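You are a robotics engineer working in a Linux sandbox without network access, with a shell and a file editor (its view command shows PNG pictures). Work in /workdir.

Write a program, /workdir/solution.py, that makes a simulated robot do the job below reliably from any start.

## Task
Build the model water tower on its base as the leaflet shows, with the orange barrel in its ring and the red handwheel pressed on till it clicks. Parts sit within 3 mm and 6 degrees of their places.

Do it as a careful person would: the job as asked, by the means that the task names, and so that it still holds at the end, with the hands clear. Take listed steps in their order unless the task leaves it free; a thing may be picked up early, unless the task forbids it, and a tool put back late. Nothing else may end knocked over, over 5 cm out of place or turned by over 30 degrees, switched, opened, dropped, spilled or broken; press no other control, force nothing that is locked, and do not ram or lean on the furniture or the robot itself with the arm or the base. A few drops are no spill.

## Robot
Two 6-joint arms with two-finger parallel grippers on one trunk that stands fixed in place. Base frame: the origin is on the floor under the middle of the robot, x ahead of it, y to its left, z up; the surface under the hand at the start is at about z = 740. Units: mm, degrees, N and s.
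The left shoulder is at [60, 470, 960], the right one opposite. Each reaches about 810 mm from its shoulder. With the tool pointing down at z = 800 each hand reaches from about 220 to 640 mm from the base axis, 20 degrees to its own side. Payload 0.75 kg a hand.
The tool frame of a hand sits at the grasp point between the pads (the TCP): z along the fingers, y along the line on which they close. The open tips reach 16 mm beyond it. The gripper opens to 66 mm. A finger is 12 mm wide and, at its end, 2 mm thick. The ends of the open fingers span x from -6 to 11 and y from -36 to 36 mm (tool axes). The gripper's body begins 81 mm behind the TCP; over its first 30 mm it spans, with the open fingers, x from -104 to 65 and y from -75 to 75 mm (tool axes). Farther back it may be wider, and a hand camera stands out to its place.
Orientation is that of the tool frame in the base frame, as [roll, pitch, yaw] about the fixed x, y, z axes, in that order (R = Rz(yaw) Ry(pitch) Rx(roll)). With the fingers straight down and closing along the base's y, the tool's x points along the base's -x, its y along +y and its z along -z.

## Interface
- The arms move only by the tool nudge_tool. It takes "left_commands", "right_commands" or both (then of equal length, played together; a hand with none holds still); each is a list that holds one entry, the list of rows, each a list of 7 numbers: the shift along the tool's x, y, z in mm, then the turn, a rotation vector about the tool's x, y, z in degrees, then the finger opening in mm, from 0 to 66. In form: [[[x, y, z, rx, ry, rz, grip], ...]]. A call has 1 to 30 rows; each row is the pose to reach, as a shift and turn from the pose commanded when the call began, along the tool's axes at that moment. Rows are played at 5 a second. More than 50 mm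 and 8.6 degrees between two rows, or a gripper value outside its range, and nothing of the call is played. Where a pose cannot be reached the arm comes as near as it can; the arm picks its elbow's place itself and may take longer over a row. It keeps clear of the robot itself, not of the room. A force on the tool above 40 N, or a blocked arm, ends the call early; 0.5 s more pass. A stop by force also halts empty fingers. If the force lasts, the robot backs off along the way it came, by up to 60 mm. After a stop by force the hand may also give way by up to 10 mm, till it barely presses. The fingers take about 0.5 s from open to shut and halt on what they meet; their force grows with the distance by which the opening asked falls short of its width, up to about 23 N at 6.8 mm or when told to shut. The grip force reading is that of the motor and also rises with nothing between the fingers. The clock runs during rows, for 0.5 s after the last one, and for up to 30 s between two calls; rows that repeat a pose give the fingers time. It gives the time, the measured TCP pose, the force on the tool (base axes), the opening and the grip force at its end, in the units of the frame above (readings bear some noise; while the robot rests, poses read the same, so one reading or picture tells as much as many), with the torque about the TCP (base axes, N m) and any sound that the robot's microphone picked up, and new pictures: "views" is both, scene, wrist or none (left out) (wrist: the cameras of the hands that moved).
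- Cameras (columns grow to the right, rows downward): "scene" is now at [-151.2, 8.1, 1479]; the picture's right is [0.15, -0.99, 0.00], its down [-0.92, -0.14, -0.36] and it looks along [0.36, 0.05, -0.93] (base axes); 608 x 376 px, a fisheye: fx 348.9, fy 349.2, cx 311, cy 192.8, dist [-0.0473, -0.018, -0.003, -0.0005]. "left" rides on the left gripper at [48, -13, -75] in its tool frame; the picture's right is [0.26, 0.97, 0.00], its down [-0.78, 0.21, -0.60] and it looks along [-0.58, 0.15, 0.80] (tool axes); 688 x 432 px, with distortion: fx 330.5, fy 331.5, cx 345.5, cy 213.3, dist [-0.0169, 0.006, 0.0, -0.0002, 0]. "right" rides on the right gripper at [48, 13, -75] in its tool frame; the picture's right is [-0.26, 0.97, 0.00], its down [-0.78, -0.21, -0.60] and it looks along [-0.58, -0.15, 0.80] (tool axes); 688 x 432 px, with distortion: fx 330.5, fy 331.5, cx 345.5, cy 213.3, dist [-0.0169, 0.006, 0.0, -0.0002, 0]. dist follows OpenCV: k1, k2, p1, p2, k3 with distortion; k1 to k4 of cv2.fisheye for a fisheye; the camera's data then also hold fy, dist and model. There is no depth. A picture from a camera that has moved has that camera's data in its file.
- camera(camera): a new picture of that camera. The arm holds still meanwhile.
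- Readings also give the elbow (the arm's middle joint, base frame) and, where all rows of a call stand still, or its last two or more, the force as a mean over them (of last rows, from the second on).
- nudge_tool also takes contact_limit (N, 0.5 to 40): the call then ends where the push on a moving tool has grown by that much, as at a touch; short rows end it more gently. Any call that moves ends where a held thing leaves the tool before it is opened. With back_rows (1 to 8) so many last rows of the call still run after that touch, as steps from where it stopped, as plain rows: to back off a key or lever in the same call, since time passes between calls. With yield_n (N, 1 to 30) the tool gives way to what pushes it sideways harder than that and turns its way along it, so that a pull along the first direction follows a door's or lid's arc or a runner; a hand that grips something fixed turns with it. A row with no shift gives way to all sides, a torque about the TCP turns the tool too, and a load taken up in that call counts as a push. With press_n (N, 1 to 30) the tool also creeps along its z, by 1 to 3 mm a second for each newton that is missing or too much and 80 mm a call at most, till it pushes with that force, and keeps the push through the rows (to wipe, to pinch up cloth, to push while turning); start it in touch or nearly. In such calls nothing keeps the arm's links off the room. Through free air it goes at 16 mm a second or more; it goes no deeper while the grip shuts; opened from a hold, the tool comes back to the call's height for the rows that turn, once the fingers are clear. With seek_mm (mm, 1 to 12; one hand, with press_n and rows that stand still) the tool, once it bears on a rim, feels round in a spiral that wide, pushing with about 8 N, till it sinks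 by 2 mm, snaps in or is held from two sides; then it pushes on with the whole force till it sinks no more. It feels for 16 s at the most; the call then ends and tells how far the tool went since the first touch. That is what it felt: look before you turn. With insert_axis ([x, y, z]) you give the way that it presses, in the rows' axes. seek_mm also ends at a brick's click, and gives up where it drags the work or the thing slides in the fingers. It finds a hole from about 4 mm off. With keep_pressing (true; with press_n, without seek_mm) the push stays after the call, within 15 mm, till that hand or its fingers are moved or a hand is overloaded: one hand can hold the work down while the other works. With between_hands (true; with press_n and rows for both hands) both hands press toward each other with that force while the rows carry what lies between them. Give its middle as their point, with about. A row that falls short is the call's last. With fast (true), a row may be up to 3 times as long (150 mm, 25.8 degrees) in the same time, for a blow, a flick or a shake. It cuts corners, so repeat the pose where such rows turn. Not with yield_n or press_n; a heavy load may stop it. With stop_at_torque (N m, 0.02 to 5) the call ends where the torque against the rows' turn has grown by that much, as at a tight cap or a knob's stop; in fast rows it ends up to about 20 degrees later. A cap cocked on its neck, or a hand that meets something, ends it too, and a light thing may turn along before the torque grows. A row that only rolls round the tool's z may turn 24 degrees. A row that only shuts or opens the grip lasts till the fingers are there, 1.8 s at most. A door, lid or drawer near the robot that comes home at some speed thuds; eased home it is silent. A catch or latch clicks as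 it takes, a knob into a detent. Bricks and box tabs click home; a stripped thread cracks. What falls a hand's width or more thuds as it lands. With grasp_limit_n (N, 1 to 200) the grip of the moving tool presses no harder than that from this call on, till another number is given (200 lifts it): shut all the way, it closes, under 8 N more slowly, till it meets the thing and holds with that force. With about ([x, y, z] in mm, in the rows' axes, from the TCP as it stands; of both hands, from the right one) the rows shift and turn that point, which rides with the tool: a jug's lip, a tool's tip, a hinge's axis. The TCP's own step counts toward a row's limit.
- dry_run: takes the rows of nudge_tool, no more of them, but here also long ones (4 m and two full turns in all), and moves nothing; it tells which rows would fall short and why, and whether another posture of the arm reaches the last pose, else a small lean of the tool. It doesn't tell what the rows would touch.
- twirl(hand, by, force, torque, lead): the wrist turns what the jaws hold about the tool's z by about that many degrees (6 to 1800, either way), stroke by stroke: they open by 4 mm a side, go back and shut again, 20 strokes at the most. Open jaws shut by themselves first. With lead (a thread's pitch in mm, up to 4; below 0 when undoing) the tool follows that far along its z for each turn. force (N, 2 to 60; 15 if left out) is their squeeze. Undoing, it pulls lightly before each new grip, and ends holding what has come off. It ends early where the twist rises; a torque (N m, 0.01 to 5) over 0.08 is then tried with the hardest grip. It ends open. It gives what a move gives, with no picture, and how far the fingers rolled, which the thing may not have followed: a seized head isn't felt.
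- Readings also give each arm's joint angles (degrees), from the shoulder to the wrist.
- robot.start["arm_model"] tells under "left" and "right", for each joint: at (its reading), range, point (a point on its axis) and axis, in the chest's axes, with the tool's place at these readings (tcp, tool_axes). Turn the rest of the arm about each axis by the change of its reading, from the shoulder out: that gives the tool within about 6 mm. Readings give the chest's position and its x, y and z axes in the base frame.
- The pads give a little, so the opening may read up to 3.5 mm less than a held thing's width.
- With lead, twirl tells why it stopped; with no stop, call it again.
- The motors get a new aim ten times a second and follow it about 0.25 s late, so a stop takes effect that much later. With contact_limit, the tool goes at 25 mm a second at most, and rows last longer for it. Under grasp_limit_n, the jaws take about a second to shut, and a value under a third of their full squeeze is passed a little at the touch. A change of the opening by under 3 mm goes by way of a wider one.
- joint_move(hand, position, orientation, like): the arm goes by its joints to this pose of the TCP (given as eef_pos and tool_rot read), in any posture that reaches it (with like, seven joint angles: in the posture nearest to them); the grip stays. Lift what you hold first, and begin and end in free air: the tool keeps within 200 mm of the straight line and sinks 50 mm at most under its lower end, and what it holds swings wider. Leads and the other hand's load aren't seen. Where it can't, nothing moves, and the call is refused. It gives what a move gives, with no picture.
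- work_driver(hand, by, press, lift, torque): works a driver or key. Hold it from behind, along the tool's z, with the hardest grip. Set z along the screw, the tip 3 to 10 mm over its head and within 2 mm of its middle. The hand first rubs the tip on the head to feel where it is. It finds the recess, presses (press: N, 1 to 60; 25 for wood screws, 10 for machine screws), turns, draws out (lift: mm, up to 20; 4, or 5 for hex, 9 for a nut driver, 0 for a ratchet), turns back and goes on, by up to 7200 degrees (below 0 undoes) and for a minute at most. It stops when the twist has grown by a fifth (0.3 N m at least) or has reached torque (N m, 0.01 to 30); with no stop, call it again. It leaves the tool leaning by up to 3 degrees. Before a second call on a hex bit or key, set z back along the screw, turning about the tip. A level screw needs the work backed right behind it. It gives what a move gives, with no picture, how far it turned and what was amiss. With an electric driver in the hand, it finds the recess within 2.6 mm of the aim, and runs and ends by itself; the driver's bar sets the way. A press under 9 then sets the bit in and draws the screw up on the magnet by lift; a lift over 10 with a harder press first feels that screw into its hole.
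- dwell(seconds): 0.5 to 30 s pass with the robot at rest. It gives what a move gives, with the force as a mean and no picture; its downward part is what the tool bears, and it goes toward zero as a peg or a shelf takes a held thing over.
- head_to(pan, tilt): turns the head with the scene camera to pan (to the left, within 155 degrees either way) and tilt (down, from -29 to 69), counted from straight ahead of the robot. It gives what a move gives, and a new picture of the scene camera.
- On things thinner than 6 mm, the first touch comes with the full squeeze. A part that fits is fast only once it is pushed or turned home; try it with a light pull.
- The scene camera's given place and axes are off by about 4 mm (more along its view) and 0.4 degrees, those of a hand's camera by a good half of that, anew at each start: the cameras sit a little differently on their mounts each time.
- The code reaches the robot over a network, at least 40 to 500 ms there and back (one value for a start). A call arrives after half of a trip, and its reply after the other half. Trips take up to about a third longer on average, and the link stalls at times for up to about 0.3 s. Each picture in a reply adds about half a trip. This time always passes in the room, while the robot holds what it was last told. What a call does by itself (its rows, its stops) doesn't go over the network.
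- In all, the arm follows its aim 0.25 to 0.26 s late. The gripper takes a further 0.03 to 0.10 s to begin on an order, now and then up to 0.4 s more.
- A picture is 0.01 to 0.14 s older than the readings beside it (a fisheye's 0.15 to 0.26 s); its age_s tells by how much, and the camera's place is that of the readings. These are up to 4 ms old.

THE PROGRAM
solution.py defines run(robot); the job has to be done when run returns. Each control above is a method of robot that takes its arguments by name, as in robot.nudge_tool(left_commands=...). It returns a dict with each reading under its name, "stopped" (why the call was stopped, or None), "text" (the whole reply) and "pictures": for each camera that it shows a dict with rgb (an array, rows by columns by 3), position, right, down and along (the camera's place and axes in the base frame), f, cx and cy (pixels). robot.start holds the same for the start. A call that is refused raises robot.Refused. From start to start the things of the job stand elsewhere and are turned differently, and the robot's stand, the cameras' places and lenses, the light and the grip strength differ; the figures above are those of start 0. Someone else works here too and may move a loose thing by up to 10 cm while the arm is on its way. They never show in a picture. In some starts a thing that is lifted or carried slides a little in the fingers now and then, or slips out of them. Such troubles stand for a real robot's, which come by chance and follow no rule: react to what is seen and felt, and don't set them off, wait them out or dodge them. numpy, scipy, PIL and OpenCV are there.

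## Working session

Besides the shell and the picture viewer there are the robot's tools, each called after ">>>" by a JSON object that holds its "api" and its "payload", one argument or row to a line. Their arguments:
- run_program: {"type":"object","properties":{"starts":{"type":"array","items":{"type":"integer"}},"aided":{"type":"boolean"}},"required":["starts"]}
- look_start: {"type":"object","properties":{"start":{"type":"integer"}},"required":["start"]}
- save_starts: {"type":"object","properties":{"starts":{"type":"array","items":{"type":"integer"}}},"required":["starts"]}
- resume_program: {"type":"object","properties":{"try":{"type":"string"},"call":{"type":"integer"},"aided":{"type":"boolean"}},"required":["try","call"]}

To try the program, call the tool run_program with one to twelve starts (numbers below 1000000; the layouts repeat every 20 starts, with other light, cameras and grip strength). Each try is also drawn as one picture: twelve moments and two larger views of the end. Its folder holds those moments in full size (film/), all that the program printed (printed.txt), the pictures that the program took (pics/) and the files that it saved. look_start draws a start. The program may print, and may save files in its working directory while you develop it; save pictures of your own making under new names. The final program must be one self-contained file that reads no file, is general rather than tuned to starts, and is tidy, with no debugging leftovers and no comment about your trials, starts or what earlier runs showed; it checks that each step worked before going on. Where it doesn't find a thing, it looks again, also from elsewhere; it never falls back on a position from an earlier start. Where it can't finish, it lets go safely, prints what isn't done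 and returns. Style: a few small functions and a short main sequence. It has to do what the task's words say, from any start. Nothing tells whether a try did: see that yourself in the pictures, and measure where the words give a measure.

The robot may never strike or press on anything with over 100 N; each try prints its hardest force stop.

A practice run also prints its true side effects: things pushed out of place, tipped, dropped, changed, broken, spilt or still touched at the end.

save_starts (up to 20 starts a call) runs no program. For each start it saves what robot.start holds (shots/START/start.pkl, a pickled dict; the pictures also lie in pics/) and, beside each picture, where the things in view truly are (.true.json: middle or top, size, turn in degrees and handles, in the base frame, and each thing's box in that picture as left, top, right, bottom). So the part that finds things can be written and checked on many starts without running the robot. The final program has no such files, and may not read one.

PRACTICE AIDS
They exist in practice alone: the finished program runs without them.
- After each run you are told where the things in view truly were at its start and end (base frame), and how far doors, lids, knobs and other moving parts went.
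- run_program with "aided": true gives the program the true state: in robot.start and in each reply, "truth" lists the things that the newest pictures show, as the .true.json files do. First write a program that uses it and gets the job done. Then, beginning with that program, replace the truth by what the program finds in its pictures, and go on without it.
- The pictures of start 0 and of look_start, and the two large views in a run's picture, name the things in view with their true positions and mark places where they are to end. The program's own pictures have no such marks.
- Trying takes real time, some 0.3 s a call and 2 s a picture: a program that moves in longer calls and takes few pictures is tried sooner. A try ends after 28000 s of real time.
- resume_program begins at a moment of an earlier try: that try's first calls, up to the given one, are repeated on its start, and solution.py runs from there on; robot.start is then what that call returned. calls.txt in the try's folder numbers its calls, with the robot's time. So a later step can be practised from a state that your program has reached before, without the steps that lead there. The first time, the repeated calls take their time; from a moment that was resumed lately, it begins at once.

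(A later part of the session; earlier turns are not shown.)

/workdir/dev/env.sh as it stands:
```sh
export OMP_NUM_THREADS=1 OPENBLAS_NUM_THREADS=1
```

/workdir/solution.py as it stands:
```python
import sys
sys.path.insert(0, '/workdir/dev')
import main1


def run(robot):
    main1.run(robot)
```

```bash
cd /workdir/dev; . ./env.sh; for s in 100 106 111; do awk '/pass_gate .* (platform|green|cream|roof)/{f=1} f&&/sink|slide|wiggle|let_go|seated/{print} /seated/{f=0}' ../runs/027_start$s/log.txt | awk '/sink/{g=1} g{print} /let_go/{g=0} /seated/{print}' | sed 's/^ *[0-9.]* #[0-9]* *//; s/slide [a-z]* by \[[^]]*\]//' | cut -c1-90 | grep -v "^sink\|^let_go"; echo; done
```

```text
 miss [0.4 1.  2.2] [ 0.2 -0.1 -0. ] F[1.2 0.9 0.9] w47.8
 miss [0.2 0.9 1.8] [ 0.1 -0.1 -0.1] F[0.  0.6 1.3] w47.8
 miss [-0.   1.3  2.4] [ 0.2 -0.1 -0.1] F[0.4 0.8 1.6] w47.8
 miss [0.3 1.4 2.7] [ 0.2 -0.1  0. ] F[1.2 0.4 3.3] w47.8
 miss [-0.   2.3  3.4] [ 0.4 -0.2  0.2] F[3.6 6.6 0.7] w47.8
seated platform True [-0.1 -1.1  0.2 -0.2 -0.3  0.3]
 miss [-0.2  0.2  2.1] [-0.1 -0.2 -0.2] F[ 1.6 -0.3  2.3] w20.9
 miss [-0.2  0.2  1.7] [-0.  -0.2 -0.2] F[-0.9  0.6  1.9] w20.9
 miss [ 0.2 -0.6  2.2] [-0.1 -0.3 -0.1] F[ 0.1 -0.7  1.8] w20.9
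 miss [-0.3  0.3  1.7] [ 0.  -0.3 -0. ] F[ 0.5 -0.1  2.5] w20.9
 miss [ 0.3 -0.2  2.3] [ 0.  -0.3 -0.1] F[ 0.2 -0.2  2.4] w20.9
 miss [-0.1  0.1  1.5] [ 0.1 -0.4  0. ] F[-0.2 -1.   2.5] w20.9
 miss [ 0.5 -0.3  2.2] [-0.  -0.4  0.1] F[ 0.1 -0.6  2.2] w20.9
 miss [-0.2  0.   2. ] [ 0.1 -0.4  0.2] F[ 0.  -1.2  1.3] w20.9
 miss [-0.3 -0.1  0.5] [ 0.2 -0.2  0.2] F[-0.5  1.3  0.9] w20.9
 miss [-0.4 -0.2 -0. ] [ 0.1 -0.1 -0.5] F[ 3.7 -5.  -0.2] w20.9
 miss [ 0.2  0.9 -0.7] [-0.   0.   0.1] F[ 2.2 -1.1  1.7] w20.9
 miss [ 0.7  0.7 -0.2] [-0.   0.1  0.4] F[-3.   4.7 -1.7] w20.9
 miss [0.3 0.1 0.5] [-0.1  0.1  0. ] F[-3.   2.3 -0.8] w20.9
 miss [-0.5  0.2  2.7] [-0.1 -0.1 -0.3] F[ 1.3 -0.8  2.2] w20.9
 miss [-0.5  0.2  2.1] [-0.1 -0.1 -0.2] F[ 1.  -0.3  2.2] w20.9
 miss [-0.3  0.1  1.7] [ 0.   0.  -0.2] F[0.2 1.2 0.4] w20.9
 miss [-0.  -0.5  2.7] [-0.2 -0.1 -0.2] F[ 1.6 -0.5  5. ] w20.9
seated ladder True [ 0.4  0.2 -0.4  0.   0.1  0.2]
 miss [ 1.4  1.2 -1.6] [ 0.1 -0.1  0.1] F[ 0.7 -1.5  2.1] w8.6
 miss [ 1.2  1.5 -0.2] [ 0.1 -0.1  0.2] F[ 1.  -0.6  2.3] w8.6
 miss [1.3 0.7 2.2] [-0.1 -0.3  0.3] F[ 0.9 -0.9  2.5] w8.6
 miss [0.4 0.7 1.8] [-0.  -0.2 -0.3] F[-0.9 -0.1  1.4] w8.6
 miss [0.9 0.2 2. ] [-0.  -0.2 -0.3] F[ 1.3 -0.4  2.3] w8.6
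 miss [0.6 1.  1.6] [ 0.  -0.3 -0.1] F[ 0.1 -1.   1.4] w8.6
 miss [0.8 1.1 1.9] [ 0.  -0.3 -0.1] F[1.2 0.  2.1] w8.6
 miss [ 0.9 -0.4  0.5] [-0.2 -0.2  0. ] F[ 0.6 -0.2  1.1] w8.6
 miss [-0.6 -0.2 -1.2] [ 0.1  0.1 -0.4] F[0.3 0.6 0.8] w8.6
 miss [-0.7  0.7 -0.8] [0.2 0.1 0.1] F[ 4.8 -6.7 -0.5] w8.6
 miss [0.2 0.1 0.8] [-0.2 -0.1  0. ] F[-2.2  1.1  1.5] w8.6
 miss [1.  0.1 5.3] [-0.4 -0.3 -0. ] F[-1.2 -0.3  5.1] w8.6
wiggle left 1.0
 miss [-0.5  0.4  2.8] [ 0.1  0.2 -0.2] F[-1.6  1.3  2.9] w8.6
seated pipe True [-0.3  0.2 -0.5 -0.1 -0.  -0. ]
 miss [0.5 0.1 1.6] [ 0.3 -0.1 -0.1] F[0.2 1.4 1.6] w54.5
 miss [0.7 0.1 1.9] [ 0.3 -0.1 -0.2] F[0.2 1.4 1.6] w54.5
 miss [1.4 0.8 3.3] [ 0.3 -0.2 -0.1] F[2.5 3.6 1. ] w54.5
seated green True [-0.6 -0.   0.2 -0.1  0.2 -0. ]
 miss [0.5 0.3 2.5] [0.  0.1 0.1] F[0.9 1.7 1.6] w54.2
 miss [ 0.2 -0.1  1.1] [0.  0.1 0.1] F[0.9 1.4 1.9] w54.2
 miss [ 0.4 -0.3  3. ] [ 0.3 -0.3 -0.1] F[5.2 8.  2.4] w54.2
seated cream True [-0.1 -0.   0.2 -0.1  0.   0. ]
 miss [ 0.5 -0.6  1.6] [-0.  -0.2 -0.3] F[1.1 1.4 1.6] w12.6
 miss [0.3 0.4 3.4] [ 0.3 -0.1  0. ] F[6.2 7.2 3.3] w12.6
seated roof True [0.1 0.2 0.4 0.6 0.3 0. ]

 miss [-0.3  0.1  2. ] [ 0.3 -0.1  0.1] F[1.6 2.  1.8] w48.7
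 miss [-0.1  0.2  3. ] [ 0.4 -0.1  0.2] F[0.9 1.5 1.3] w48.7
 miss [0.2 0.6 4.1] [ 0.5 -0.2  0.3] F[0.8 1.5 2.4] w48.7
 miss [0.5 0.1 3.9] [ 0.4 -0.2  0. ] F[-4.3 -6.8  1.5] w48.7
 miss [0.3 0.1 3.4] [ 0.2 -0.2 -0.2] F[4.1 6.4 0.4] w48.7
seated platform True [-0.6  0.5 -0.3 -0.   0.3 -0.1]
 miss [-0.2 -0.3 -1.1] [0.  0.1 0.2] F[ 3.9 -7.9  1. ] w20.9
 miss [-0.8 -0.2 -0.8] [ 0.1 -0.  -0.3] F[ 0.  -2.2  2.2] w20.9
 miss [-0.7 -0.4  1.5] [-0.1 -0.2 -0.3] F[-0.4 -0.4  1.5] w20.9
 miss [-0.6 -0.8  2.3] [-0.1 -0.3 -0.2] F[ 0.3 -1.3  1.9] w20.9
 miss [-0.3 -0.8  2.1] [-0.1 -0.3 -0.2] F[ 0.  -0.3  2.4] w20.9
 miss [-0.4  0.2  2. ] [-0.1 -0.5 -0.2] F[ 0.3 -1.1  1.8] w20.9
 miss [-1.7 -0.5  1.5] [-0.5 -0.3 -0.3] F[-0.1 -0.8  1.9] w20.9
 miss [-0.3  1.   0.4] [-0.2 -0.5 -0.1] F[-2.4  6.1 -0.9] w20.9
 miss [-0.2  0.  -0.3] [ 0.1  0.1 -0.2] F[-3.5  6.2 -1.7] w20.9
 miss [ 2.5 -0.8  6.4] [-0.4 -0.6 -0.5] F[ 1.  -1.1  7.9] w20.9
wiggle left 1.0
 miss [1.4 0.3 2.6] [-0.  -0.4 -0.2] F[-0.8  0.4  3.3] w20.9
seated ladder True [ 0.4 -0.3 -0.4 -0.9 -0.3 -1.4]
 miss [ 0.7  0.3 -1.5] [0.1 0.1 0.2] F[ 6.1 -7.   0.8] w8.7
 miss [0.9 0.1 2.3] [-0.1 -0.1  0.2] F[ 0.9 -1.   2.3] w8.7
 miss [ 1.2 -0.   2.5] [-0.  -0.1  0.2] F[ 1.4 -2.1  3.1] w8.7
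 miss [0.7 0.2 1.5] [-0.  -0.2  0.1] F[ 0.3 -1.3  2.4] w8.7
 miss [0.8 0.  1.8] [-0.  -0.2  0.1] F[ 1.6 -0.4  2.1] w8.7
 miss [ 0.8 -0.3  2.2] [-0.  -0.2  0. ] F[ 1.  -2.   1.9] w8.7
 miss [0.3 0.4 2. ] [-0.1 -0.1 -0.1] F[-1.3  0.6  1.4] w8.7
 miss [0.8 0.2 2.7] [-0.1 -0.1 -0.1] F[ 1.1 -1.3  1.4] w8.7
 miss [1.  0.  2.4] [-0.1 -0.1 -0.1] F[ 0.3 -0.7  1.1] w8.7
 miss [ 0.7  0.9 -0.4] [ 0.3 -0.3 -0.2] F[-0.5  0.8  0.3] w8.7
 miss [ 0.  -0.   0.1] [-0.1  0.1  0. ] F[-0.9  1.2  0.7] w8.7
 miss [ 0.4 -0.6  2.1] [-0.2 -0.  -0.3] F[0.5 1.9 2.8] w8.7
 miss [ 0.6  0.2 -0.4] [-0.1 -0.   0.2] F[ 1.8 -0.3  2.6] w8.7
 miss [-0.3  0.5 -0.4] [0.3 0.2 0. ] F[-4.5  4.5 -0.9] w8.7
 miss [ 0.7 -0.5  0.1] [ 0.  -0.1  0.1] F[ 3.3 -3.5 -1.7] w8.7
 miss [-0.2 -0.9  1. ] [ 0.  -0.1 -0.4] F[ 0.1 -0.1  1.9] w8.7
 miss [-0.5 -0.9  1.9] [ 0.  -0.1 -0.5] F[ 0.4 -1.   1.7] w8.7
 miss [-0.1 -0.9  3. ] [-0.1 -0.2 -0.4] F[ 0.1 -1.   4.2] w8.7
seated pipe True [ 0.1  0.1 -0.4  0.1 -0.1  0. ]
 miss [-0.2  0.   0.8] [-0.1 -0.1 -0.3] F[ 2.  -1.4  1.9] w54.2
 miss [ 0.  -0.4  1.1] [-0.1 -0.1 -0.2] F[ 0.1 -1.1  1.5] w54.2
 miss [-0.3 -0.4  3.3] [-0.2 -0.2 -0.2] F[0.3 1.  3.8] w54.2
seated green True [ 0.7  0.3  0.1  0.2 -0.3  0. ]
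 miss [ 1.1 -0.1  4.1] [ 0.2 -0.3  0.2] F[1.8 1.5 1.7] w54.8
 miss [ 1.  -0.1  3.7] [ 0.1 -0.4  0.1] F[1.8 1.2 2.1] w54.8
 miss [1.3 0.2 4.2] [ 0.2 -0.3  0.2] F[1.4 1.6 1.5] w54.8
 miss [ 0.8 -0.2  3.5] [ 0.1 -0.3  0.2] F[0.9 1.4 2.1] w54.8
 miss [1.1 1.1 2.7] [ 0.1 -0.3  0.1] F[5.1 8.  2.1] w54.8
seated cream True [-0.2  0.2  0.   0.1 -0.  -0. ]
 miss [0.6 0.2 2.8] [ 0.2 -0.  -0.2] F[0.9 1.  2.6] w12.5
 miss [0.6 0.  2.4] [ 0.2  0.1 -0.2] F[0.4 0.5 2.5] w12.5
 miss [0.6 0.1 2.8] [ 0.2 -0.  -0.2] F[0.4 1.1 2.5] w12.5
 miss [1.6 0.  3.5] [-0.  -0.6 -0.2] F[-0.8  0.   4.9] w12.5
seated roof True [-0.4  0.7  0.7  0.4 -0.2  0. ]

 miss [ 0.1 -0.8  2.1] [-0.1  0.2 -0. ] F[1.2 0.5 1.6] w48.6
 miss [ 0.1 -1.1  1.3] [-0.1  0.2 -0. ] F[0.6 0.5 1.5] w48.6
 miss [ 0.1 -1.2  0.6] [-0.2  0.3 -0.1] F[-0.4 -1.1  1.3] w48.6
 miss [0.1 1.  3.4] [ 0.1 -0.1  0.1] F[2.1 2.1 5. ] w48.6
seated platform True [-0.4  0.3 -0.6 -0.4  0.3 -0.2]
 miss [-0.1  0.1  3.2] [ 0.  -0.1  0. ] F[ 6.2 -5.6  1.8] w20.8
 miss [-0.3  0.1  3.2] [ 0.  -0.1  0. ] F[ 5.1 -5.2  2.3] w20.8
 miss [-0.3  0.   4. ] [ 0.  -0.1  0. ] F[ 6.7 -6.   1.8] w20.8
 miss [-0.1 -0.5  6. ] [-0.2 -0.3  0. ] F[ 5.  -6.   1.7] w20.8
wiggle left 1.4
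 miss [-1.9 -1.6  3.4] [-0.3 -0.2 -0.2] F[ 1.  -2.   2.5] w20.8
 miss [-1.5 -1.3  3.4] [-0.2 -0.2 -0.1] F[ 1.5 -1.2  1.9] w20.8
 miss [-1.4 -1.3  3. ] [-0.2 -0.2 -0.2] F[ 1.1 -1.1  2.3] w20.8
 miss [-1.2 -0.7  2.3] [-0.2 -0.2  0. ] F[ 0.7 -0.4  3.1] w20.8
 miss [-1.  -0.6  3.6] [-0.2 -0.2  0.2] F[ 0.7 -1.5  2.8] w20.8
 miss [-1.1 -0.6  3.6] [-0.1 -0.2  0.2] F[ 1.3 -0.3  3.2] w20.8
 miss [-1.2 -0.6  2.9] [-0.2 -0.1  0.2] F[ 0.4 -0.8  2.1] w20.8
 miss [-0.6 -1.   2.3] [-0.2 -0.1  0.2] F[ 0.7 -1.4  1.7] w20.8
 miss [ 0.3 -0.7  2.3] [-0.3 -0.3 -0.2] F[ 1.  -1.8  1.8] w20.8
 miss [0.4 0.2 1.3] [-0.2 -0.2  0.2] F[-2.4  2.7  0.1] w20.8
 miss [0.4 0.3 1.1] [-0.1 -0.2  0.2] F[-2.5  1.7  0.5] w20.8
 miss [0.5 0.3 1. ] [-0.1 -0.2  0.2] F[-1.9  2.   0.4] w20.8
 miss [-0.7  0.5  1.7] [-0.2  0.1 -0. ] F[-0.2 -0.2  2.4] w20.8
 miss [-0.7  0.4  1.1] [-0.   0.2 -0.1] F[ 0.8 -0.1  1.9] w20.8
 miss [0.2 0.1 1.7] [-0.1  0.   0. ] F[ 1.9 -1.6  2.1] w20.8
seated ladder True [-0.1  0.3 -0.   1.  -0.  -0. ]
 miss [0.4 0.4 4.2] [-0.2 -0.2  0.1] F[ 6.4 -7.3  3. ] w8.6
 miss [0.3 0.5 4.3] [-0.2 -0.2  0.1] F[ 6.3 -6.   1.7] w8.6
 miss [0.5 0.2 5.9] [-0.3 -0.2  0.2] F[ 7.6 -7.3  2.9] w8.6
wiggle left 1.2
 miss [0.6 0.5 9.5] [-0.4 -0.5 -0.1] F[ 5.8 -6.9  0.8] w8.6
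wiggle left 1.0
 miss [-0.7 -0.3  3.3] [-0.3 -0.1 -0.2] F[ 2.5 -1.5  2. ] w8.6
 miss [0.4 0.3 5.4] [-0.4 -0.2 -0.1] F[ 1.3 -1.3  3.4] w8.6
wiggle left 1.0
 miss [0.6 0.3 5.2] [-0.4 -0.1 -0.2] F[ 1.8 -1.3  2.9] w8.6
wiggle left 1.0
 miss [0.6 0.2 3.3] [-0.1 -0.2 -0. ] F[ 2.1 -1.2  2. ] w8.6
 miss [0.9 0.2 5.9] [-0.1 -0.3  0. ] F[ 1.  -1.8  1.6] w8.6
wiggle left 1.0
 miss [-1.1 -0.4 -0.6] [ 0.1  0.1 -0.2] F[ 1.8 -1.8 -3. ] w8.6
 miss [ 0.1 -1.2  0.8] [-0.3 -0.3  0.1] F[ 6.7 -6.3 -0.5] w8.6
 miss [-0.6  0.  -0.3] [ 0. -0.  0.] F[-1.5  0.2 -0.6] w8.6
 miss [0.7 0.4 2.2] [-0.1 -0.1 -0. ] F[0.9 0.8 0.9] w8.6
 miss [-0.3  0.2  0.6] [ 0.1 -0.1  0.1] F[ 2.1 -0.6  1.1] w8.6
 miss [ 0.1 -1.4  5.3] [-0.5 -0.5 -0.3] F[ 0.3 -0.9  3.8] w8.6
wiggle left 1.0
 miss [-2.   0.8 -0.1] [ 0.2 -0.1 -0.4] F[-0.4  1.9  2.7] w8.6
 miss [-1.3  0.4  3. ] [-0.2 -0.1 -0.2] F[-2.6  3.   3.6] w8.6
seated pipe True [ 0.1  0.5 -0.4 -0.2 -0.1 -0. ]
 miss [0.9 0.1 4. ] [ 0.6 -0.  -0.1] F[-0.3  0.9  2.1] w54.8
 miss [ 0.9 -0.   3.5] [ 0.5 -0.  -0.1] F[0.1 0.7 1.2] w54.8
 miss [ 0.7 -0.2  3.6] [ 0.5 -0.  -0.1] F[1.4 0.4 2.3] w54.8
 miss [ 0.7 -0.3  3.1] [ 0.5 -0.  -0.1] F[0.8 1.  2.3] w54.8
 miss [ 0.4 -0.8  2.5] [ 0.4  0.  -0.2] F[0.9 1.9 1.6] w54.8
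 miss [ 0.5 -0.6  3.2] [ 0.4 -0.3 -0.2] F[-5.7 -6.  -0.7] w54.8
seated green True [ 0.2  0.2  0.4 -0.2  0.3  0. ]
 miss [ 0.8 -0.2  1.6] [ 0.2 -0.2 -0.1] F[0.8 0.9 1.7] w54.4
 miss [0.5 0.4 3.2] [ 0.3 -0.2 -0.1] F[-5.2 -5.6 -0.5] w54.4
seated cream True [-0.7 -0.  -0.3 -0.1  0.3  0. ]
 miss [1.3 0.1 4.1] [ 0.5 -0.2  0.2] F[0.  0.8 3. ] w12.4
 miss [ 1.  -0.1  2.9] [ 0.4 -0.1  0.1] F[0.7 0.9 2.3] w12.4
 miss [ 1.2 -0.1  3.5] [ 0.5 -0.2  0. ] F[1.4 0.1 1.7] w12.4
 miss [ 1.1 -0.3  4. ] [ 0.5 -0.2 -0.2] F[-4.3 -3.2 -1.6] w12.4
seated roof True [-0.5 -0.   0.9 -0.   0.6  0. ]
```

```bash
cd /workdir/dev; . ./env.sh; timeout 300 python mk.py 4 | tail -1; cat build.py; python build.py; wc ../solution.py; head -40 ../solution.py; grep -n "DEV\|open(\|pickle\|sys\." ../solution.py; cd ..; python -c "import solution"; python -m pyflakes solution.py 2>&1 | head; awk 'length>130' solution.py | wc -l
```

```text
4 sim 879 calls 395 pics 200 bas:l30 leg:l20 leg:l10 leg:l30 leg:l20 fra:r20 pla:r20 lad:l50 pip:l30 gre:r20 cre:r20 roo:r30 whe:r40 bar:l30
# build.py [dev]: writes ../solution.py (the final program, or the stub that runs the logging driver)
import sys,re
if sys.argv[1:]==['dev']:
    open('../solution.py','w').write("import sys\nsys.path.insert(0, '/workdir/dev')\nimport main1\n\n\ndef run(robot):\n    main1.run(robot)\n");sys.exit()
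out=[open('head.txt').read()]
for m in('geom','arm','belief','kit','vis','cell','find','plan','act'):
    L=[l for l in open(m+'.py').read().splitlines() if not re.match(r'from (geom|arm|belief|kit|vis|cell|find|plan) import',l) and not l.endswith('# DEV')]
    out.append('\n'.join(L).strip('\n')+'\n\n\n')
open('../solution.py','w').write(''.join(out).rstrip('\n')+'\n')
 1943 11813 95906 ../solution.py
"""Builds the model water tower in the order of its leaflet.

Edge models of the parts are fitted to the pictures. A Kalman filter keeps the parts' poses together with
the errors of the arms' readings. One hand carries a part while the other watches it meet its socket.
"""
import re
from collections import namedtuple
from contextlib import suppress
from copy import copy
from functools import lru_cache
from itertools import islice, product, repeat

import cv2
import numpy as np
from numpy.linalg import inv, norm
from scipy.linalg import block_diag
from scipy.spatial import ConvexHull
from scipy.spatial.transform import Rotation


# ---------------------------------------------------------------- poses (4 x 4; mm, degrees)

def pose(shift=(0, 0, 0), spin=(0, 0, 0)):
    T = np.eye(4)
    if np.any(spin):
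        T[:3, :3] = cv2.Rodrigues(np.radians(np.array(spin, float)))[0]
    T[:3, 3] = shift
    return T


def moved(step):
    return pose(step[:3], step[3:])


def twist(T):
    return np.concatenate([T[..., :3, 3], Rotation.from_matrix(T[..., :3, :3]).as_rotvec(degrees=True)], -1)


def turn(axis, angle):
    """Turns about x, y or z (axis 0, 1, 2); the angle may be an array."""
python3.13: No module named pyflakes
5
```

>>> {"api": "run_program", "payload": {
  "starts": [200,201,202,203,204,205,212,213,214,215,216,217]
}}

```text
start 200: the program ran to its end; ended at 1089 s after 594 calls; force stops 0; side effects: none; picture: runs/028_start200/film.png
truly, at the start (base frame, mm): tower base middle [412.0, -24.0, 759.0], turned -164.0 degrees; tower leg middle [530.0, 320.0, 805.0], turned -90.0 degrees; tower leg middle [530.0, 267.0, 805.0], turned -90.0 degrees; tower leg middle [530.0, 214.0, 805.0], turned -90.0 degrees; tower leg middle [530.0, 161.0, 805.0], turned -90.0 degrees; grey brace frame middle [545.0, -214.0, 761.0], turned -14.0 degrees; tower platform middle [568.0, -357.0, 767.0], turned -160.0 degrees; blue standpipe middle [455.0, 300.0, 816.0], turned -90.0 degrees; yellow model ladder middle [459.0, 200.0, 815.0], turned -90.0 degrees; green tank section middle [367.0, -301.0, 769.0], turned -34.0 degrees; cream tank section middle [409.0, -504.0, 761.0], turned -4.0 degrees; red tank roof middle [336.0, -403.0, 768.0], turned -71.0 degrees; orange model barrel middle [579.0, 278.0, 756.0], turned -121.0 degrees; red handwheel middle [456.0, 108.0, 746.0], turned 87.0 degrees; tank board middle [450.0, -289.0, 748.0], turned -86.0 degrees; girder board middle [455.0, 240.0, 753.0], turned -90.0 degrees
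truly, at the end (base frame, mm): tower base middle [413.0, -24.0, 759.0], turned -163.0 degrees; tower leg middle [392.0, -76.0, 811.0], turned -73.0 degrees; tower leg middle [371.0, -7.0, 811.0], turned 107.0 degrees; tower leg middle [461.0, -56.0, 811.0], turned -73.0 degrees; tower leg middle [441.0, 13.0, 811.0], turned -73.0 degrees; grey brace frame middle [416.0, -32.0, 816.0], turned 106.0 degrees; tower platform middle [414.0, -25.0, 869.0], turned -163.0 degrees; blue standpipe middle [416.0, -31.0, 822.0], turned 135.0 degrees; yellow model ladder middle [399.0, 24.0, 821.0], turned -163.0 degrees; green tank section middle [415.0, -31.0, 884.0], turned -93.0 degrees; cream tank section middle [416.0, -30.0, 920.0], turned -62.0 degrees; red tank roof middle [416.0, -30.0, 955.0], turned -145.0 degrees; orange model barrel middle [477.0, 23.0, 770.0], turned 107.0 degrees; red handwheel middle [337.0, -24.0, 776.0], turned 177.0 degrees; tank board middle [450.0, -289.0, 748.0], turned -86.0 degrees; girder board middle [453.0, 241.0, 753.0], turned -90.0 degrees
The water tower is built.

start 201: the program ran to its end; ended at 2343 s after 934 calls; force stops 0; side effects: none; picture: runs/028_start201/film.png
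truly, at the start (base frame, mm): tower base middle [531.0, 25.0, 759.0], turned 3.0 degrees; tower leg middle [580.0, 320.0, 805.0], turned -90.0 degrees; tower leg middle [580.0, 267.0, 805.0], turned -90.0 degrees; tower leg middle [580.0, 214.0, 805.0], turned -90.0 degrees; tower leg middle [580.0, 161.0, 805.0], turned -90.0 degrees; grey brace frame middle [582.0, -218.0, 762.0], turned -56.0 degrees; tower platform middle [605.0, -383.0, 767.0], turned 104.0 degrees; blue standpipe middle [505.0, 300.0, 816.0], turned -90.0 degrees; yellow model ladder middle [509.0, 200.0, 815.0], turned -90.0 degrees; green tank section middle [359.0, -245.0, 766.0], turned -102.0 degrees; cream tank section middle [476.0, -506.0, 761.0], turned 106.0 degrees; red tank roof middle [364.0, -386.0, 766.0], turned 63.0 degrees; orange model barrel middle [413.0, 421.0, 756.0], turned 65.0 degrees; red handwheel middle [497.0, 398.0, 746.0], turned 176.0 degrees; tank board middle [505.0, -310.0, 748.0], turned -90.0 degrees; water tower leaflet middle [789.0, -73.0, 873.0], turned -87.0 degrees
truly, at the end (base frame, mm): tower base middle [531.0, 26.0, 759.0], turned 2.0 degrees; tower leg middle [564.0, 71.0, 811.0], turned -88.0 degrees; tower leg middle [580.0, 268.0, 805.0], turned -90.0 degrees; tower leg middle [567.0, -1.0, 811.0], turned 2.0 degrees; grey brace frame middle [529.0, 34.0, 816.0], turned 2.0 degrees; tower platform middle [530.0, 28.0, 869.0], turned 2.0 degrees; blue standpipe middle [529.0, 34.0, 822.0], turned 149.0 degrees; yellow model ladder middle [531.0, -25.0, 821.0], turned -178.0 degrees; green tank section middle [530.0, 34.0, 884.0], turned 169.0 degrees; cream tank section middle [530.0, 35.0, 920.0], turned -101.0 degrees; red tank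 roof middle [530.0, 34.0, 955.0], turned -109.0 degrees; orange model barrel middle [413.0, 421.0, 756.0], turned 65.0 degrees; red handwheel middle [497.0, 398.0, 746.0], turned 176.0 degrees; tank board middle [538.0, -318.0, 748.0], turned -86.0 degrees; girder board middle [505.0, 240.0, 753.0], turned -90.0 degrees
there is no way to grip the leg 3; trying again
there is no way to grip the leg 3; trying again
there is no way to grip the leg 3; trying again
there is no way to grip the leg 3; trying again
there is no way to grip the leg 3; trying again
there is no way to grip the leg 3; trying again
the leg 3 is not where it should be; trying again
the leg 3 is not where it should be; trying again
the leg 3 is not where it should be; trying again
the leg 3 is not where it should be; trying again
the platform does not come down; trying again
the platform does not come down; trying again
the platform slipped out; trying again
the green is not where it should be; trying again
there is no way to grip the wheel; trying again
there is no way to grip the wheel; trying again
there is no way to grip the wheel; trying again
there is no way to grip the wheel; trying again
there is no way to grip the wheel; trying again
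there is no way to grip the wheel; trying again
there is no way to grip the wheel; trying again
there is no way to grip the wheel; trying again
there is no way to grip the wheel; trying again
there is no way to grip the wheel; trying again
there is no way to grip the wheel; trying again
there is no way to grip the wheel; trying again
Not done: wheel, barrel, because the wheel could not be fitted.

start 202: the program ran to its end; ended at 1152 s after 670 calls; force stops 0; side effects: none; picture: runs/028_start202/film.png
truly, at the start (base frame, mm): tower base middle [508.0, -89.0, 759.0], turned -180.0 degrees; tower leg middle [528.0, 249.0, 805.0], turned -89.0 degrees; tower leg middle [529.0, 196.0, 805.0], turned -89.0 degrees; tower leg middle [530.0, 143.0, 805.0], turned -89.0 degrees; tower leg middle [531.0, 90.0, 805.0], turned -89.0 degrees; grey brace frame middle [469.0, -293.0, 763.0], turned 111.0 degrees; tower platform middle [545.0, -442.0, 767.0], turned -111.0 degrees; blue standpipe middle [453.0, 227.0, 816.0], turned -89.0 degrees; yellow model ladder middle [459.0, 127.0, 815.0], turned -89.0 degrees; green tank section middle [337.0, -120.0, 761.0], turned 36.0 degrees; cream tank section middle [307.0, -364.0, 768.0], turned -100.0 degrees; red tank roof middle [406.0, -500.0, 768.0], turned 100.0 degrees; orange model barrel middle [442.0, 86.0, 764.0], turned -86.0 degrees; red handwheel middle [296.0, 42.0, 746.0], turned 8.0 degrees; girder board middle [455.0, 167.0, 753.0], turned -89.0 degrees; tank board middle [443.0, -373.0, 748.0], turned -90.0 degrees
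truly, at the end (base frame, mm): tower base middle [477.0, -60.0, 759.0], turned -127.0 degrees; tower leg middle [492.0, -114.0, 811.0], turned -37.0 degrees; tower leg middle [434.0, -70.0, 811.0], turned -37.0 degrees; tower leg middle [535.0, -57.0, 811.0], turned -37.0 degrees; tower leg middle [478.0, -13.0, 811.0], turned -37.0 degrees; grey brace frame middle [485.0, -63.0, 816.0], turned -37.0 degrees; tower platform middle [479.0, -59.0, 869.0], turned -127.0 degrees; blue standpipe middle [485.0, -64.0, 822.0], turned 169.0 degrees; yellow model ladder middle [438.0, -28.0, 821.0], turned -127.0 degrees; green tank section middle [485.0, -62.0, 884.0], turned 61.0 degrees; cream tank section middle [485.0, -62.0, 920.0], turned 59.0 degrees; red tank roof middle [485.0, -63.0, 955.0], turned -132.0 degrees; orange model barrel middle [502.0, 16.0, 770.0], turned -48.0 degrees; red handwheel middle [416.0, -104.0, 776.0], turned -14.0 degrees; tank board middle [443.0, -373.0, 748.0], turned -90.0 degrees; girder board middle [453.0, 169.0, 753.0], turned -89.0 degrees
The water tower is built.

start 203: the program ran to its end; ended at 1256 s after 688 calls; force stops 0; side effects: none; picture: runs/028_start203/film.png
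truly, at the start (base frame, mm): tower base middle [394.0, -76.0, 759.0], turned -105.0 degrees; tower leg middle [480.0, 270.0, 805.0], turned -90.0 degrees; tower leg middle [480.0, 217.0, 805.0], turned -90.0 degrees; tower leg middle [480.0, 164.0, 805.0], turned -90.0 degrees; tower leg middle [480.0, 111.0, 805.0], turned -90.0 degrees; grey brace frame middle [450.0, -307.0, 765.0], turned 21.0 degrees; tower platform middle [460.0, -541.0, 756.0], turned -2.0 degrees; blue standpipe middle [405.0, 250.0, 816.0], turned -90.0 degrees; yellow model ladder middle [409.0, 150.0, 815.0], turned -90.0 degrees; green tank section middle [335.0, -267.0, 769.0], turned -90.0 degrees; cream tank section middle [334.0, -386.0, 769.0], turned 91.0 degrees; red tank roof middle [343.0, -511.0, 767.0], turned -80.0 degrees; orange model barrel middle [535.0, 143.0, 751.0], turned -86.0 degrees; red handwheel middle [526.0, 203.0, 747.0], turned 98.0 degrees; girder board middle [405.0, 190.0, 753.0], turned -90.0 degrees; tank board middle [410.0, -362.0, 748.0], turned -90.0 degrees
truly, at the end (base frame, mm): tower base middle [392.0, -75.0, 759.0], turned -105.0 degrees; tower leg middle [426.0, -120.0, 811.0], turned -15.0 degrees; tower leg middle [356.0, -101.0, 811.0], turned 75.0 degrees; tower leg middle [444.0, -51.0, 811.0], turned -15.0 degrees; tower leg middle [375.0, -32.0, 811.0], turned -15.0 degrees; grey brace frame middle [400.0, -76.0, 816.0], turned 75.0 degrees; tower platform middle [394.0, -74.0, 869.0], turned -105.0 degrees; blue standpipe middle [400.0, -76.0, 822.0], turned -49.0 degrees; yellow model ladder middle [344.0, -61.0, 821.0], turned -105.0 degrees; green tank section middle [401.0, -76.0, 884.0], turned -89.0 degrees; cream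 tank section middle [401.0, -75.0, 920.0], turned 16.0 degrees; red tank roof middle [401.0, -75.0, 955.0], turned 175.0 degrees; orange model barrel middle [385.0, 4.0, 770.0], turned 23.0 degrees; red handwheel middle [352.0, -140.0, 776.0], turned -17.0 degrees; tank board middle [410.0, -362.0, 748.0], turned -90.0 degrees; girder board middle [404.0, 189.0, 753.0], turned -90.0 degrees
The water tower is built.

start 204: the program ran to its end; ended at 1567 s after 412 calls; force stops 0; side effects: paint rag was pushed out of place; picture: runs/028_start204/film.png
truly, at the start (base frame, mm): tower base middle [498.0, -5.0, 759.0], turned -8.0 degrees; tower leg middle [587.0, 319.0, 805.0], turned -93.0 degrees; tower leg middle [584.0, 266.0, 805.0], turned -93.0 degrees; tower leg middle [581.0, 214.0, 805.0], turned -93.0 degrees; tower leg middle [578.0, 161.0, 805.0], turned -93.0 degrees; grey brace frame middle [411.0, -187.0, 756.0], turned -173.0 degrees; tower platform middle [547.0, -273.0, 766.0], turned 75.0 degrees; blue standpipe middle [511.0, 304.0, 816.0], turned -93.0 degrees; yellow model ladder middle [509.0, 204.0, 815.0], turned -93.0 degrees; green tank section middle [447.0, -501.0, 761.0], turned 79.0 degrees; cream tank section middle [353.0, -414.0, 761.0], turned 2.0 degrees; red tank roof middle [543.0, -478.0, 765.0], turned -145.0 degrees; orange model barrel middle [343.0, 202.0, 756.0], turned -165.0 degrees; red handwheel middle [399.0, 133.0, 750.0], turned 87.0 degrees; tank board middle [512.0, -311.0, 748.0], turned -90.0 degrees; rusty roadside barrier middle [655.0, 813.0, 752.0], turned -86.0 degrees
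truly, at the end (base frame, mm): tower base middle [498.0, -5.0, 759.0], turned -8.0 degrees; tower leg middle [796.0, 666.0, 805.0], turned -51.0 degrees; tower leg middle [829.0, 624.0, 805.0], turned -51.0 degrees; tower leg middle [862.0, 583.0, 805.0], turned -53.0 degrees; grey brace frame middle [411.0, -187.0, 756.0], turned -173.0 degrees; tower platform middle [551.0, -275.0, 766.0], turned 75.0 degrees; yellow model ladder middle [779.0, 566.0, 815.0], turned -51.0 degrees; green tank section middle [447.0, -501.0, 761.0], turned 79.0 degrees; cream tank section middle [353.0, -414.0, 761.0], turned 2.0 degrees; red tank roof middle [543.0, -478.0, 765.0], turned -145.0 degrees; orange model barrel middle [343.0, 202.0, 756.0], turned -165.0 degrees; red handwheel middle [414.0, 137.0, 746.0], turned 34.0 degrees; tank board middle [512.0, -311.0, 748.0], turned -90.0 degrees
the leg 1 is not where it should be; trying again
there is no way to grip the leg 1; trying again
there is no way to grip the leg 1; trying again
there is no way to grip the leg 1; trying again
there is no way to grip the leg 1; trying again
there is no way to grip the leg 1; trying again
there is no way to grip the leg 1; trying again
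there is no way to grip the leg 1; trying again
there is no way to grip the leg 1; trying again
there is no way to grip the leg 1; trying again
there is no way to grip the leg 1; trying again
the leg 1 is not where it should be; trying again
Not done: leg 1, leg 2, leg 3, leg 4, frame, platform, ladder, pipe, green, cream, roof, wheel, barrel, because the leg 1 could not be fitted.

start 205: the program ran to its end; ended at 1323 s after 730 calls; force stops 0; side effects: none; picture: runs/028_start205/film.png
truly, at the start (base frame, mm): tower base middle [549.0, -39.0, 759.0], turned 170.0 degrees; tower leg middle [617.0, 296.0, 805.0], turned -96.0 degrees; tower leg middle [611.0, 244.0, 805.0], turned -96.0 degrees; tower leg middle [605.0, 191.0, 805.0], turned -96.0 degrees; tower leg middle [599.0, 138.0, 805.0], turned -96.0 degrees; grey brace frame middle [489.0, -431.0, 759.0], turned -176.0 degrees; tower platform middle [617.0, -363.0, 767.0], turned -67.0 degrees; blue standpipe middle [540.0, 285.0, 816.0], turned -96.0 degrees; yellow model ladder middle [533.0, 185.0, 815.0], turned -96.0 degrees; green tank section middle [373.0, -27.0, 761.0], turned 139.0 degrees; cream tank section middle [392.0, -240.0, 769.0], turned 145.0 degrees; red tank roof middle [370.0, -510.0, 760.0], turned 65.0 degrees; orange model barrel middle [361.0, 215.0, 756.0], turned -166.0 degrees; red handwheel middle [507.0, 398.0, 746.0], turned 167.0 degrees; girder board middle [534.0, 225.0, 753.0], turned -96.0 degrees; tank board middle [514.0, -298.0, 748.0], turned -87.0 degrees
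truly, at the end (base frame, mm): tower base middle [492.0, 5.0, 759.0], turned -104.0 degrees; tower leg middle [526.0, -40.0, 811.0], turned -14.0 degrees; tower leg middle [456.0, -22.0, 811.0], turned -104.0 degrees; tower leg middle [544.0, 30.0, 811.0], turned -104.0 degrees; tower leg middle [474.0, 48.0, 811.0], turned -104.0 degrees; grey brace frame middle [500.0, 4.0, 816.0], turned -14.0 degrees; tower platform middle [494.0, 6.0, 869.0], turned -105.0 degrees; blue standpipe middle [500.0, 4.0, 822.0], turned 163.0 degrees; yellow model ladder middle [443.0, 19.0, 821.0], turned -104.0 degrees; green tank section middle [500.0, 4.0, 884.0], turned 92.0 degrees; cream tank section middle [500.0, 4.0, 920.0], turned 84.0 degrees; red tank roof middle [499.0, 5.0, 955.0], turned -131.0 degrees; orange model barrel middle [485.0, 84.0, 770.0], turned 58.0 degrees; red handwheel middle [452.0, -60.0, 776.0], turned 151.0 degrees; tank board middle [514.0, -298.0, 748.0], turned -87.0 degrees; girder board middle [531.0, 227.0, 753.0], turned -96.0 degrees
the platform slipped out; trying again
The water tower is built.

start 212: the program ran to its end; ended at 1175 s after 646 calls; force stops 0; side effects: none; picture: runs/028_start212/film.png
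truly, at the start (base frame, mm): tower base middle [451.0, -14.0, 759.0], turned 45.0 degrees; tower leg middle [611.0, 341.0, 805.0], turned -90.0 degrees; tower leg middle [611.0, 288.0, 805.0], turned -90.0 degrees; tower leg middle [611.0, 235.0, 805.0], turned -90.0 degrees; tower leg middle [610.0, 182.0, 805.0], turned -90.0 degrees; grey brace frame middle [507.0, -264.0, 763.0], turned -166.0 degrees; tower platform middle [555.0, -412.0, 766.0], turned -129.0 degrees; blue standpipe middle [536.0, 321.0, 816.0], turned -90.0 degrees; yellow model ladder middle [539.0, 221.0, 815.0], turned -90.0 degrees; green tank section middle [412.0, -228.0, 769.0], turned -87.0 degrees; cream tank section middle [418.0, -323.0, 769.0], turned -87.0 degrees; red tank roof middle [365.0, -432.0, 767.0], turned -38.0 degrees; orange model barrel middle [535.0, 258.0, 764.0], turned -77.0 degrees; red handwheel middle [458.0, 284.0, 754.0], turned 28.0 degrees; rusty roadside barrier middle [655.0, 813.0, 752.0], turned -86.0 degrees; green rag middle [677.0, 526.0, 761.0], its own corners [[682.0, 586.0, 742.0], [595.0, 551.0, 742.0], [752.0, 547.0, 764.0], [779.0, 538.0, 741.0]], 24% lying open
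truly, at the end (base frame, mm): tower base middle [451.0, -16.0, 759.0], turned 44.0 degrees; tower leg middle [445.0, 40.0, 811.0], turned -135.0 degrees; tower leg middle [496.0, -12.0, 811.0], turned -46.0 degrees; tower leg middle [393.0, -11.0, 811.0], turned -135.0 degrees; tower leg middle [444.0, -62.0, 811.0], turned -45.0 degrees; grey brace frame middle [445.0, -11.0, 816.0], turned 45.0 degrees; tower platform middle [449.0, -16.0, 869.0], turned 44.0 degrees; blue standpipe middle [444.0, -11.0, 822.0], turned -171.0 degrees; yellow model ladder middle [486.0, -53.0, 821.0], turned -136.0 degrees; green tank section middle [444.0, -11.0, 884.0], turned 63.0 degrees; cream tank section middle [444.0, -11.0, 920.0], turned 48.0 degrees; red tank roof middle [445.0, -11.0, 955.0], turned -128.0 degrees; orange model barrel middle [416.0, -87.0, 770.0], turned 12.0 degrees; tank board middle [493.0, -319.0, 748.0], turned -87.0 degrees; girder board middle [535.0, 261.0, 753.0], turned -90.0 degrees
The water tower is built.

start 213: the program ran to its end; ended at 1226 s after 624 calls; force stops 0; side effects: none; picture: runs/028_start213/film.png
truly, at the start (base frame, mm): tower base middle [340.0, -18.0, 759.0], turned -180.0 degrees; tower leg middle [480.0, 320.0, 805.0], turned -90.0 degrees; tower leg middle [480.0, 267.0, 805.0], turned -90.0 degrees; tower leg middle [480.0, 214.0, 805.0], turned -90.0 degrees; tower leg middle [480.0, 161.0, 805.0], turned -90.0 degrees; grey brace frame middle [465.0, -240.0, 765.0], turned -90.0 degrees; tower platform middle [503.0, -459.0, 760.0], turned -143.0 degrees; blue standpipe middle [405.0, 300.0, 816.0], turned -90.0 degrees; yellow model ladder middle [409.0, 200.0, 815.0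], turned -90.0 degrees; green tank section middle [368.0, -183.0, 769.0], turned -28.0 degrees; cream tank section middle [589.0, -274.0, 761.0], turned 55.0 degrees; red tank roof middle [314.0, -357.0, 768.0], turned -32.0 degrees; orange model barrel middle [535.0, 304.0, 751.0], turned -92.0 degrees; red handwheel middle [325.0, 90.0, 746.0], turned -102.0 degrees; girder board middle [405.0, 240.0, 753.0], turned -90.0 degrees; tank board middle [405.0, -310.0, 748.0], turned -90.0 degrees
truly, at the end (base frame, mm): tower base middle [395.0, -62.0, 759.0], turned 180.0 degrees; tower leg middle [360.0, -105.0, 811.0], turned -90.0 degrees; tower leg middle [361.0, -34.0, 811.0], turned 90.0 degrees; tower leg middle [432.0, -106.0, 811.0], turned -90.0 degrees; tower leg middle [433.0, -34.0, 811.0], turned -90.0 degrees; grey brace frame middle [396.0, -70.0, 816.0], turned 0.0 degrees; tower platform middle [396.0, -64.0, 869.0], turned 180.0 degrees; blue standpipe middle [396.0, -70.0, 822.0], turned 178.0 degrees; yellow model ladder middle [396.0, -11.0, 821.0], turned 180.0 degrees; green tank section middle [397.0, -70.0, 884.0], turned 166.0 degrees; cream tank section middle [396.0, -70.0, 920.0], turned 86.0 degrees; red tank roof middle [396.0, -70.0, 955.0], turned 119.0 degrees; orange model barrel middle [471.0, -35.0, 770.0], turned 88.0 degrees; red handwheel middle [323.0, -39.0, 776.0], turned -12.0 degrees; tank board middle [405.0, -310.0, 748.0], turned -90.0 degrees; girder board middle [405.0, 241.0, 753.0], turned -90.0 degrees
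The water tower is built.

start 214: the program ran to its end; ended at 1175 s after 671 calls; force stops 0; side effects: none; picture: runs/028_start214/film.png
truly, at the start (base frame, mm): tower base middle [526.0, -27.0, 759.0], turned -93.0 degrees; tower leg middle [607.0, 320.0, 805.0], turned -93.0 degrees; tower leg middle [603.0, 267.0, 805.0], turned -93.0 degrees; tower leg middle [600.0, 214.0, 805.0], turned -93.0 degrees; tower leg middle [597.0, 161.0, 805.0], turned -93.0 degrees; grey brace frame middle [505.0, -226.0, 762.0], turned 109.0 degrees; tower platform middle [592.0, -440.0, 763.0], turned 97.0 degrees; blue standpipe middle [531.0, 304.0, 816.0], turned -93.0 degrees; yellow model ladder middle [528.0, 204.0, 815.0], turned -93.0 degrees; green tank section middle [361.0, -352.0, 766.0], turned -174.0 degrees; cream tank section middle [369.0, -116.0, 761.0], turned 130.0 degrees; red tank roof middle [397.0, -437.0, 768.0], turned -109.0 degrees; orange model barrel middle [554.0, 133.0, 764.0], turned 74.0 degrees; red handwheel middle [359.0, 174.0, 746.0], turned 164.0 degrees; girder board middle [527.0, 244.0, 753.0], turned -93.0 degrees; tank board middle [508.0, -332.0, 748.0], turned -86.0 degrees
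truly, at the end (base frame, mm): tower base middle [502.0, 12.0, 759.0], turned -119.0 degrees; tower leg middle [523.0, -40.0, 811.0], turned -29.0 degrees; tower leg middle [460.0, -5.0, 811.0], turned -29.0 degrees; tower leg middle [558.0, 23.0, 811.0], turned -29.0 degrees; tower leg middle [495.0, 58.0, 811.0], turned -119.0 degrees; grey brace frame middle [509.0, 9.0, 816.0], turned -119.0 degrees; tower platform middle [503.0, 12.0, 869.0], turned -119.0 degrees; blue standpipe middle [509.0, 8.0, 822.0], turned -178.0 degrees; yellow model ladder middle [458.0, 37.0, 821.0], turned -119.0 degrees; green tank section middle [508.0, 8.0, 884.0], turned 79.0 degrees; cream tank section middle [508.0, 8.0, 920.0], turned 171.0 degrees; red tank roof middle [508.0, 8.0, 955.0], turned 152.0 degrees; orange model barrel middle [515.0, 91.0, 770.0], turned 43.0 degrees; red handwheel middle [447.0, -41.0, 776.0], turned -61.0 degrees; tank board middle [508.0, -332.0, 748.0], turned -86.0 degrees; girder board middle [526.0, 245.0, 753.0], turned -94.0 degrees
The water tower is built.

start 215: the program ran to its end; ended at 1250 s after 620 calls; force stops 0; side effects: none; picture: runs/028_start215/film.png
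truly, at the start (base frame, mm): tower base middle [452.0, -22.0, 759.0], turned -97.0 degrees; tower leg middle [580.0, 320.0, 805.0], turned -90.0 degrees; tower leg middle [580.0, 267.0, 805.0], turned -90.0 degrees; tower leg middle [580.0, 214.0, 805.0], turned -90.0 degrees; tower leg middle [580.0, 161.0, 805.0], turned -90.0 degrees; grey brace frame middle [535.0, -213.0, 762.0], turned 42.0 degrees; tower platform middle [541.0, -449.0, 760.0], turned -178.0 degrees; blue standpipe middle [505.0, 300.0, 816.0], turned -90.0 degrees; yellow model ladder middle [509.0, 200.0, 815.0], turned -90.0 degrees; green tank section middle [394.0, -221.0, 769.0], turned 66.0 degrees; cream tank section middle [423.0, -336.0, 769.0], turned 25.0 degrees; red tank roof middle [418.0, -476.0, 765.0], turned 7.0 degrees; orange model barrel middle [391.0, 114.0, 751.0], turned -4.0 degrees; tank board middle [505.0, -310.0, 748.0], turned -90.0 degrees; rusty roadside barrier middle [655.0, 813.0, 752.0], turned -86.0 degrees; green rag middle [677.0, 526.0, 761.0], its own corners [[681.0, 587.0, 742.0], [595.0, 551.0, 742.0], [751.0, 547.0, 764.0], [779.0, 539.0, 741.0]], 24% lying open
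truly, at the end (base frame, mm): tower base middle [451.0, -22.0, 759.0], turned -97.0 degrees; tower leg middle [491.0, -62.0, 811.0], turned -6.0 degrees; tower leg middle [419.0, -53.0, 811.0], turned -7.0 degrees; tower leg middle [499.0, 9.0, 811.0], turned -7.0 degrees; tower leg middle [428.0, 19.0, 811.0], turned -97.0 degrees; grey brace frame middle [459.0, -22.0, 816.0], turned -7.0 degrees; tower platform middle [453.0, -21.0, 869.0], turned -97.0 degrees; blue standpipe middle [459.0, -22.0, 822.0], turned 141.0 degrees; yellow model ladder middle [401.0, -15.0, 821.0], turned -97.0 degrees; green tank section middle [460.0, -22.0, 884.0], turned -2.0 degrees; cream tank section middle [460.0, -22.0, 920.0], turned -40.0 degrees; red tank roof middle [460.0, -22.0, 955.0], turned 149.0 degrees; orange model barrel middle [434.0, 55.0, 770.0], turned 147.0 degrees; red handwheel middle [420.0, -92.0, 776.0], turned -10.0 degrees; tank board middle [505.0, -310.0, 748.0], turned -90.0 degrees; girder board middle [505.0, 240.0, 753.0], turned -89.0 degrees
the platform is not where it should be; trying again
The water tower is built.

start 216: the program ran to its end; ended at 1077 s after 615 calls; force stops 0; side effects: none; picture: runs/028_start216/film.png
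truly, at the start (base frame, mm): tower base middle [506.0, -1.0, 759.0], turned -81.0 degrees; tower leg middle [530.0, 323.0, 805.0], turned -91.0 degrees; tower leg middle [529.0, 270.0, 805.0], turned -91.0 degrees; tower leg middle [529.0, 217.0, 805.0], turned -91.0 degrees; tower leg middle [528.0, 164.0, 805.0], turned -91.0 degrees; grey brace frame middle [541.0, -237.0, 763.0], turned -108.0 degrees; tower platform middle [563.0, -419.0, 761.0], turned -26.0 degrees; blue standpipe middle [455.0, 304.0, 816.0], turned -91.0 degrees; yellow model ladder middle [457.0, 203.0, 815.0], turned -91.0 degrees; green tank section middle [327.0, -159.0, 766.0], turned 119.0 degrees; cream tank section middle [401.0, -257.0, 769.0], turned -67.0 degrees; red tank roof middle [418.0, -510.0, 760.0], turned 60.0 degrees; orange model barrel middle [438.0, 394.0, 756.0], turned 115.0 degrees; red handwheel middle [364.0, 135.0, 754.0], turned 91.0 degrees; girder board middle [454.0, 244.0, 753.0], turned -91.0 degrees; tank board middle [460.0, -297.0, 748.0], turned -84.0 degrees
truly, at the end (base frame, mm): tower base middle [462.0, 5.0, 759.0], turned -107.0 degrees; tower leg middle [494.0, -42.0, 811.0], turned -17.0 degrees; tower leg middle [426.0, -21.0, 811.0], turned 163.0 degrees; tower leg middle [515.0, 28.0, 811.0], turned -17.0 degrees; tower leg middle [446.0, 48.0, 811.0], turned -17.0 degrees; grey brace frame middle [470.0, 4.0, 816.0], turned -17.0 degrees; tower platform middle [464.0, 6.0, 869.0], turned -107.0 degrees; blue standpipe middle [470.0, 3.0, 822.0], turned 134.0 degrees; yellow model ladder middle [414.0, 21.0, 821.0], turned -107.0 degrees; green tank section middle [471.0, 5.0, 884.0], turned 26.0 degrees; cream tank section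 middle [471.0, 5.0, 920.0], turned -128.0 degrees; red tank roof middle [471.0, 4.0, 955.0], turned -152.0 degrees; orange model barrel middle [459.0, 84.0, 770.0], turned -52.0 degrees; red handwheel middle [420.0, -59.0, 776.0], turned 135.0 degrees; tank board middle [460.0, -297.0, 748.0], turned -84.0 degrees; girder board middle [453.0, 245.0, 753.0], turned -90.0 degrees
The water tower is built.

start 217: the program ran to its end; ended at 1288 s after 628 calls; force stops 0; side effects: none; picture: runs/028_start217/film.png
truly, at the start (base frame, mm): tower base middle [547.0, -27.0, 759.0], turned -178.0 degrees; tower leg middle [580.0, 320.0, 805.0], turned -90.0 degrees; tower leg middle [580.0, 267.0, 805.0], turned -90.0 degrees; tower leg middle [580.0, 214.0, 805.0], turned -90.0 degrees; tower leg middle [580.0, 161.0, 805.0], turned -90.0 degrees; grey brace frame middle [553.0, -204.0, 763.0], turned 168.0 degrees; tower platform middle [549.0, -384.0, 767.0], turned -166.0 degrees; blue standpipe middle [505.0, 300.0, 816.0], turned -90.0 degrees; yellow model ladder middle [509.0, 200.0, 815.0], turned -90.0 degrees; green tank section middle [410.0, -208.0, 769.0], turned -7.0 degrees; cream tank section middle [439.0, -343.0, 769.0], turned 8.0 degrees; red tank roof middle [398.0, -471.0, 765.0], turned -30.0 degrees; orange model barrel middle [372.0, 190.0, 756.0], turned -21.0 degrees; rusty roadside barrier middle [655.0, 813.0, 752.0], turned -86.0 degrees; tank board middle [505.0, -310.0, 748.0], turned -90.0 degrees; green rag middle [677.0, 526.0, 761.0], its own corners [[682.0, 586.0, 742.0], [595.0, 551.0, 742.0], [752.0, 547.0, 764.0], [779.0, 538.0, 741.0]], 24% lying open
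truly, at the end (base frame, mm): tower base middle [424.0, 11.0, 759.0], turned -165.0 degrees; tower leg middle [401.0, -41.0, 811.0], turned -76.0 degrees; tower leg middle [383.0, 29.0, 811.0], turned 14.0 degrees; tower leg middle [470.0, -23.0, 811.0], turned -76.0 degrees; tower leg middle [452.0, 47.0, 811.0], turned -75.0 degrees; grey brace frame middle [427.0, 3.0, 816.0], turned -165.0 degrees; tower platform middle [425.0, 10.0, 869.0], turned -165.0 degrees; yellow model ladder middle [412.0, 59.0, 821.0], turned -165.0 degrees; green tank section middle [427.0, 3.0, 884.0], turned 68.0 degrees; cream tank section middle [428.0, 3.0, 920.0], turned -58.0 degrees; red tank roof middle [427.0, 3.0, 955.0], turned 135.0 degrees; orange model barrel middle [490.0, 56.0, 770.0], turned -170.0 degrees; red handwheel middle [347.0, 13.0, 776.0], turned 98.0 degrees; tank board middle [505.0, -310.0, 748.0], turned -90.0 degrees; girder board middle [505.0, 240.0, 753.0], turned -90.0 degrees
The water tower is built.
```

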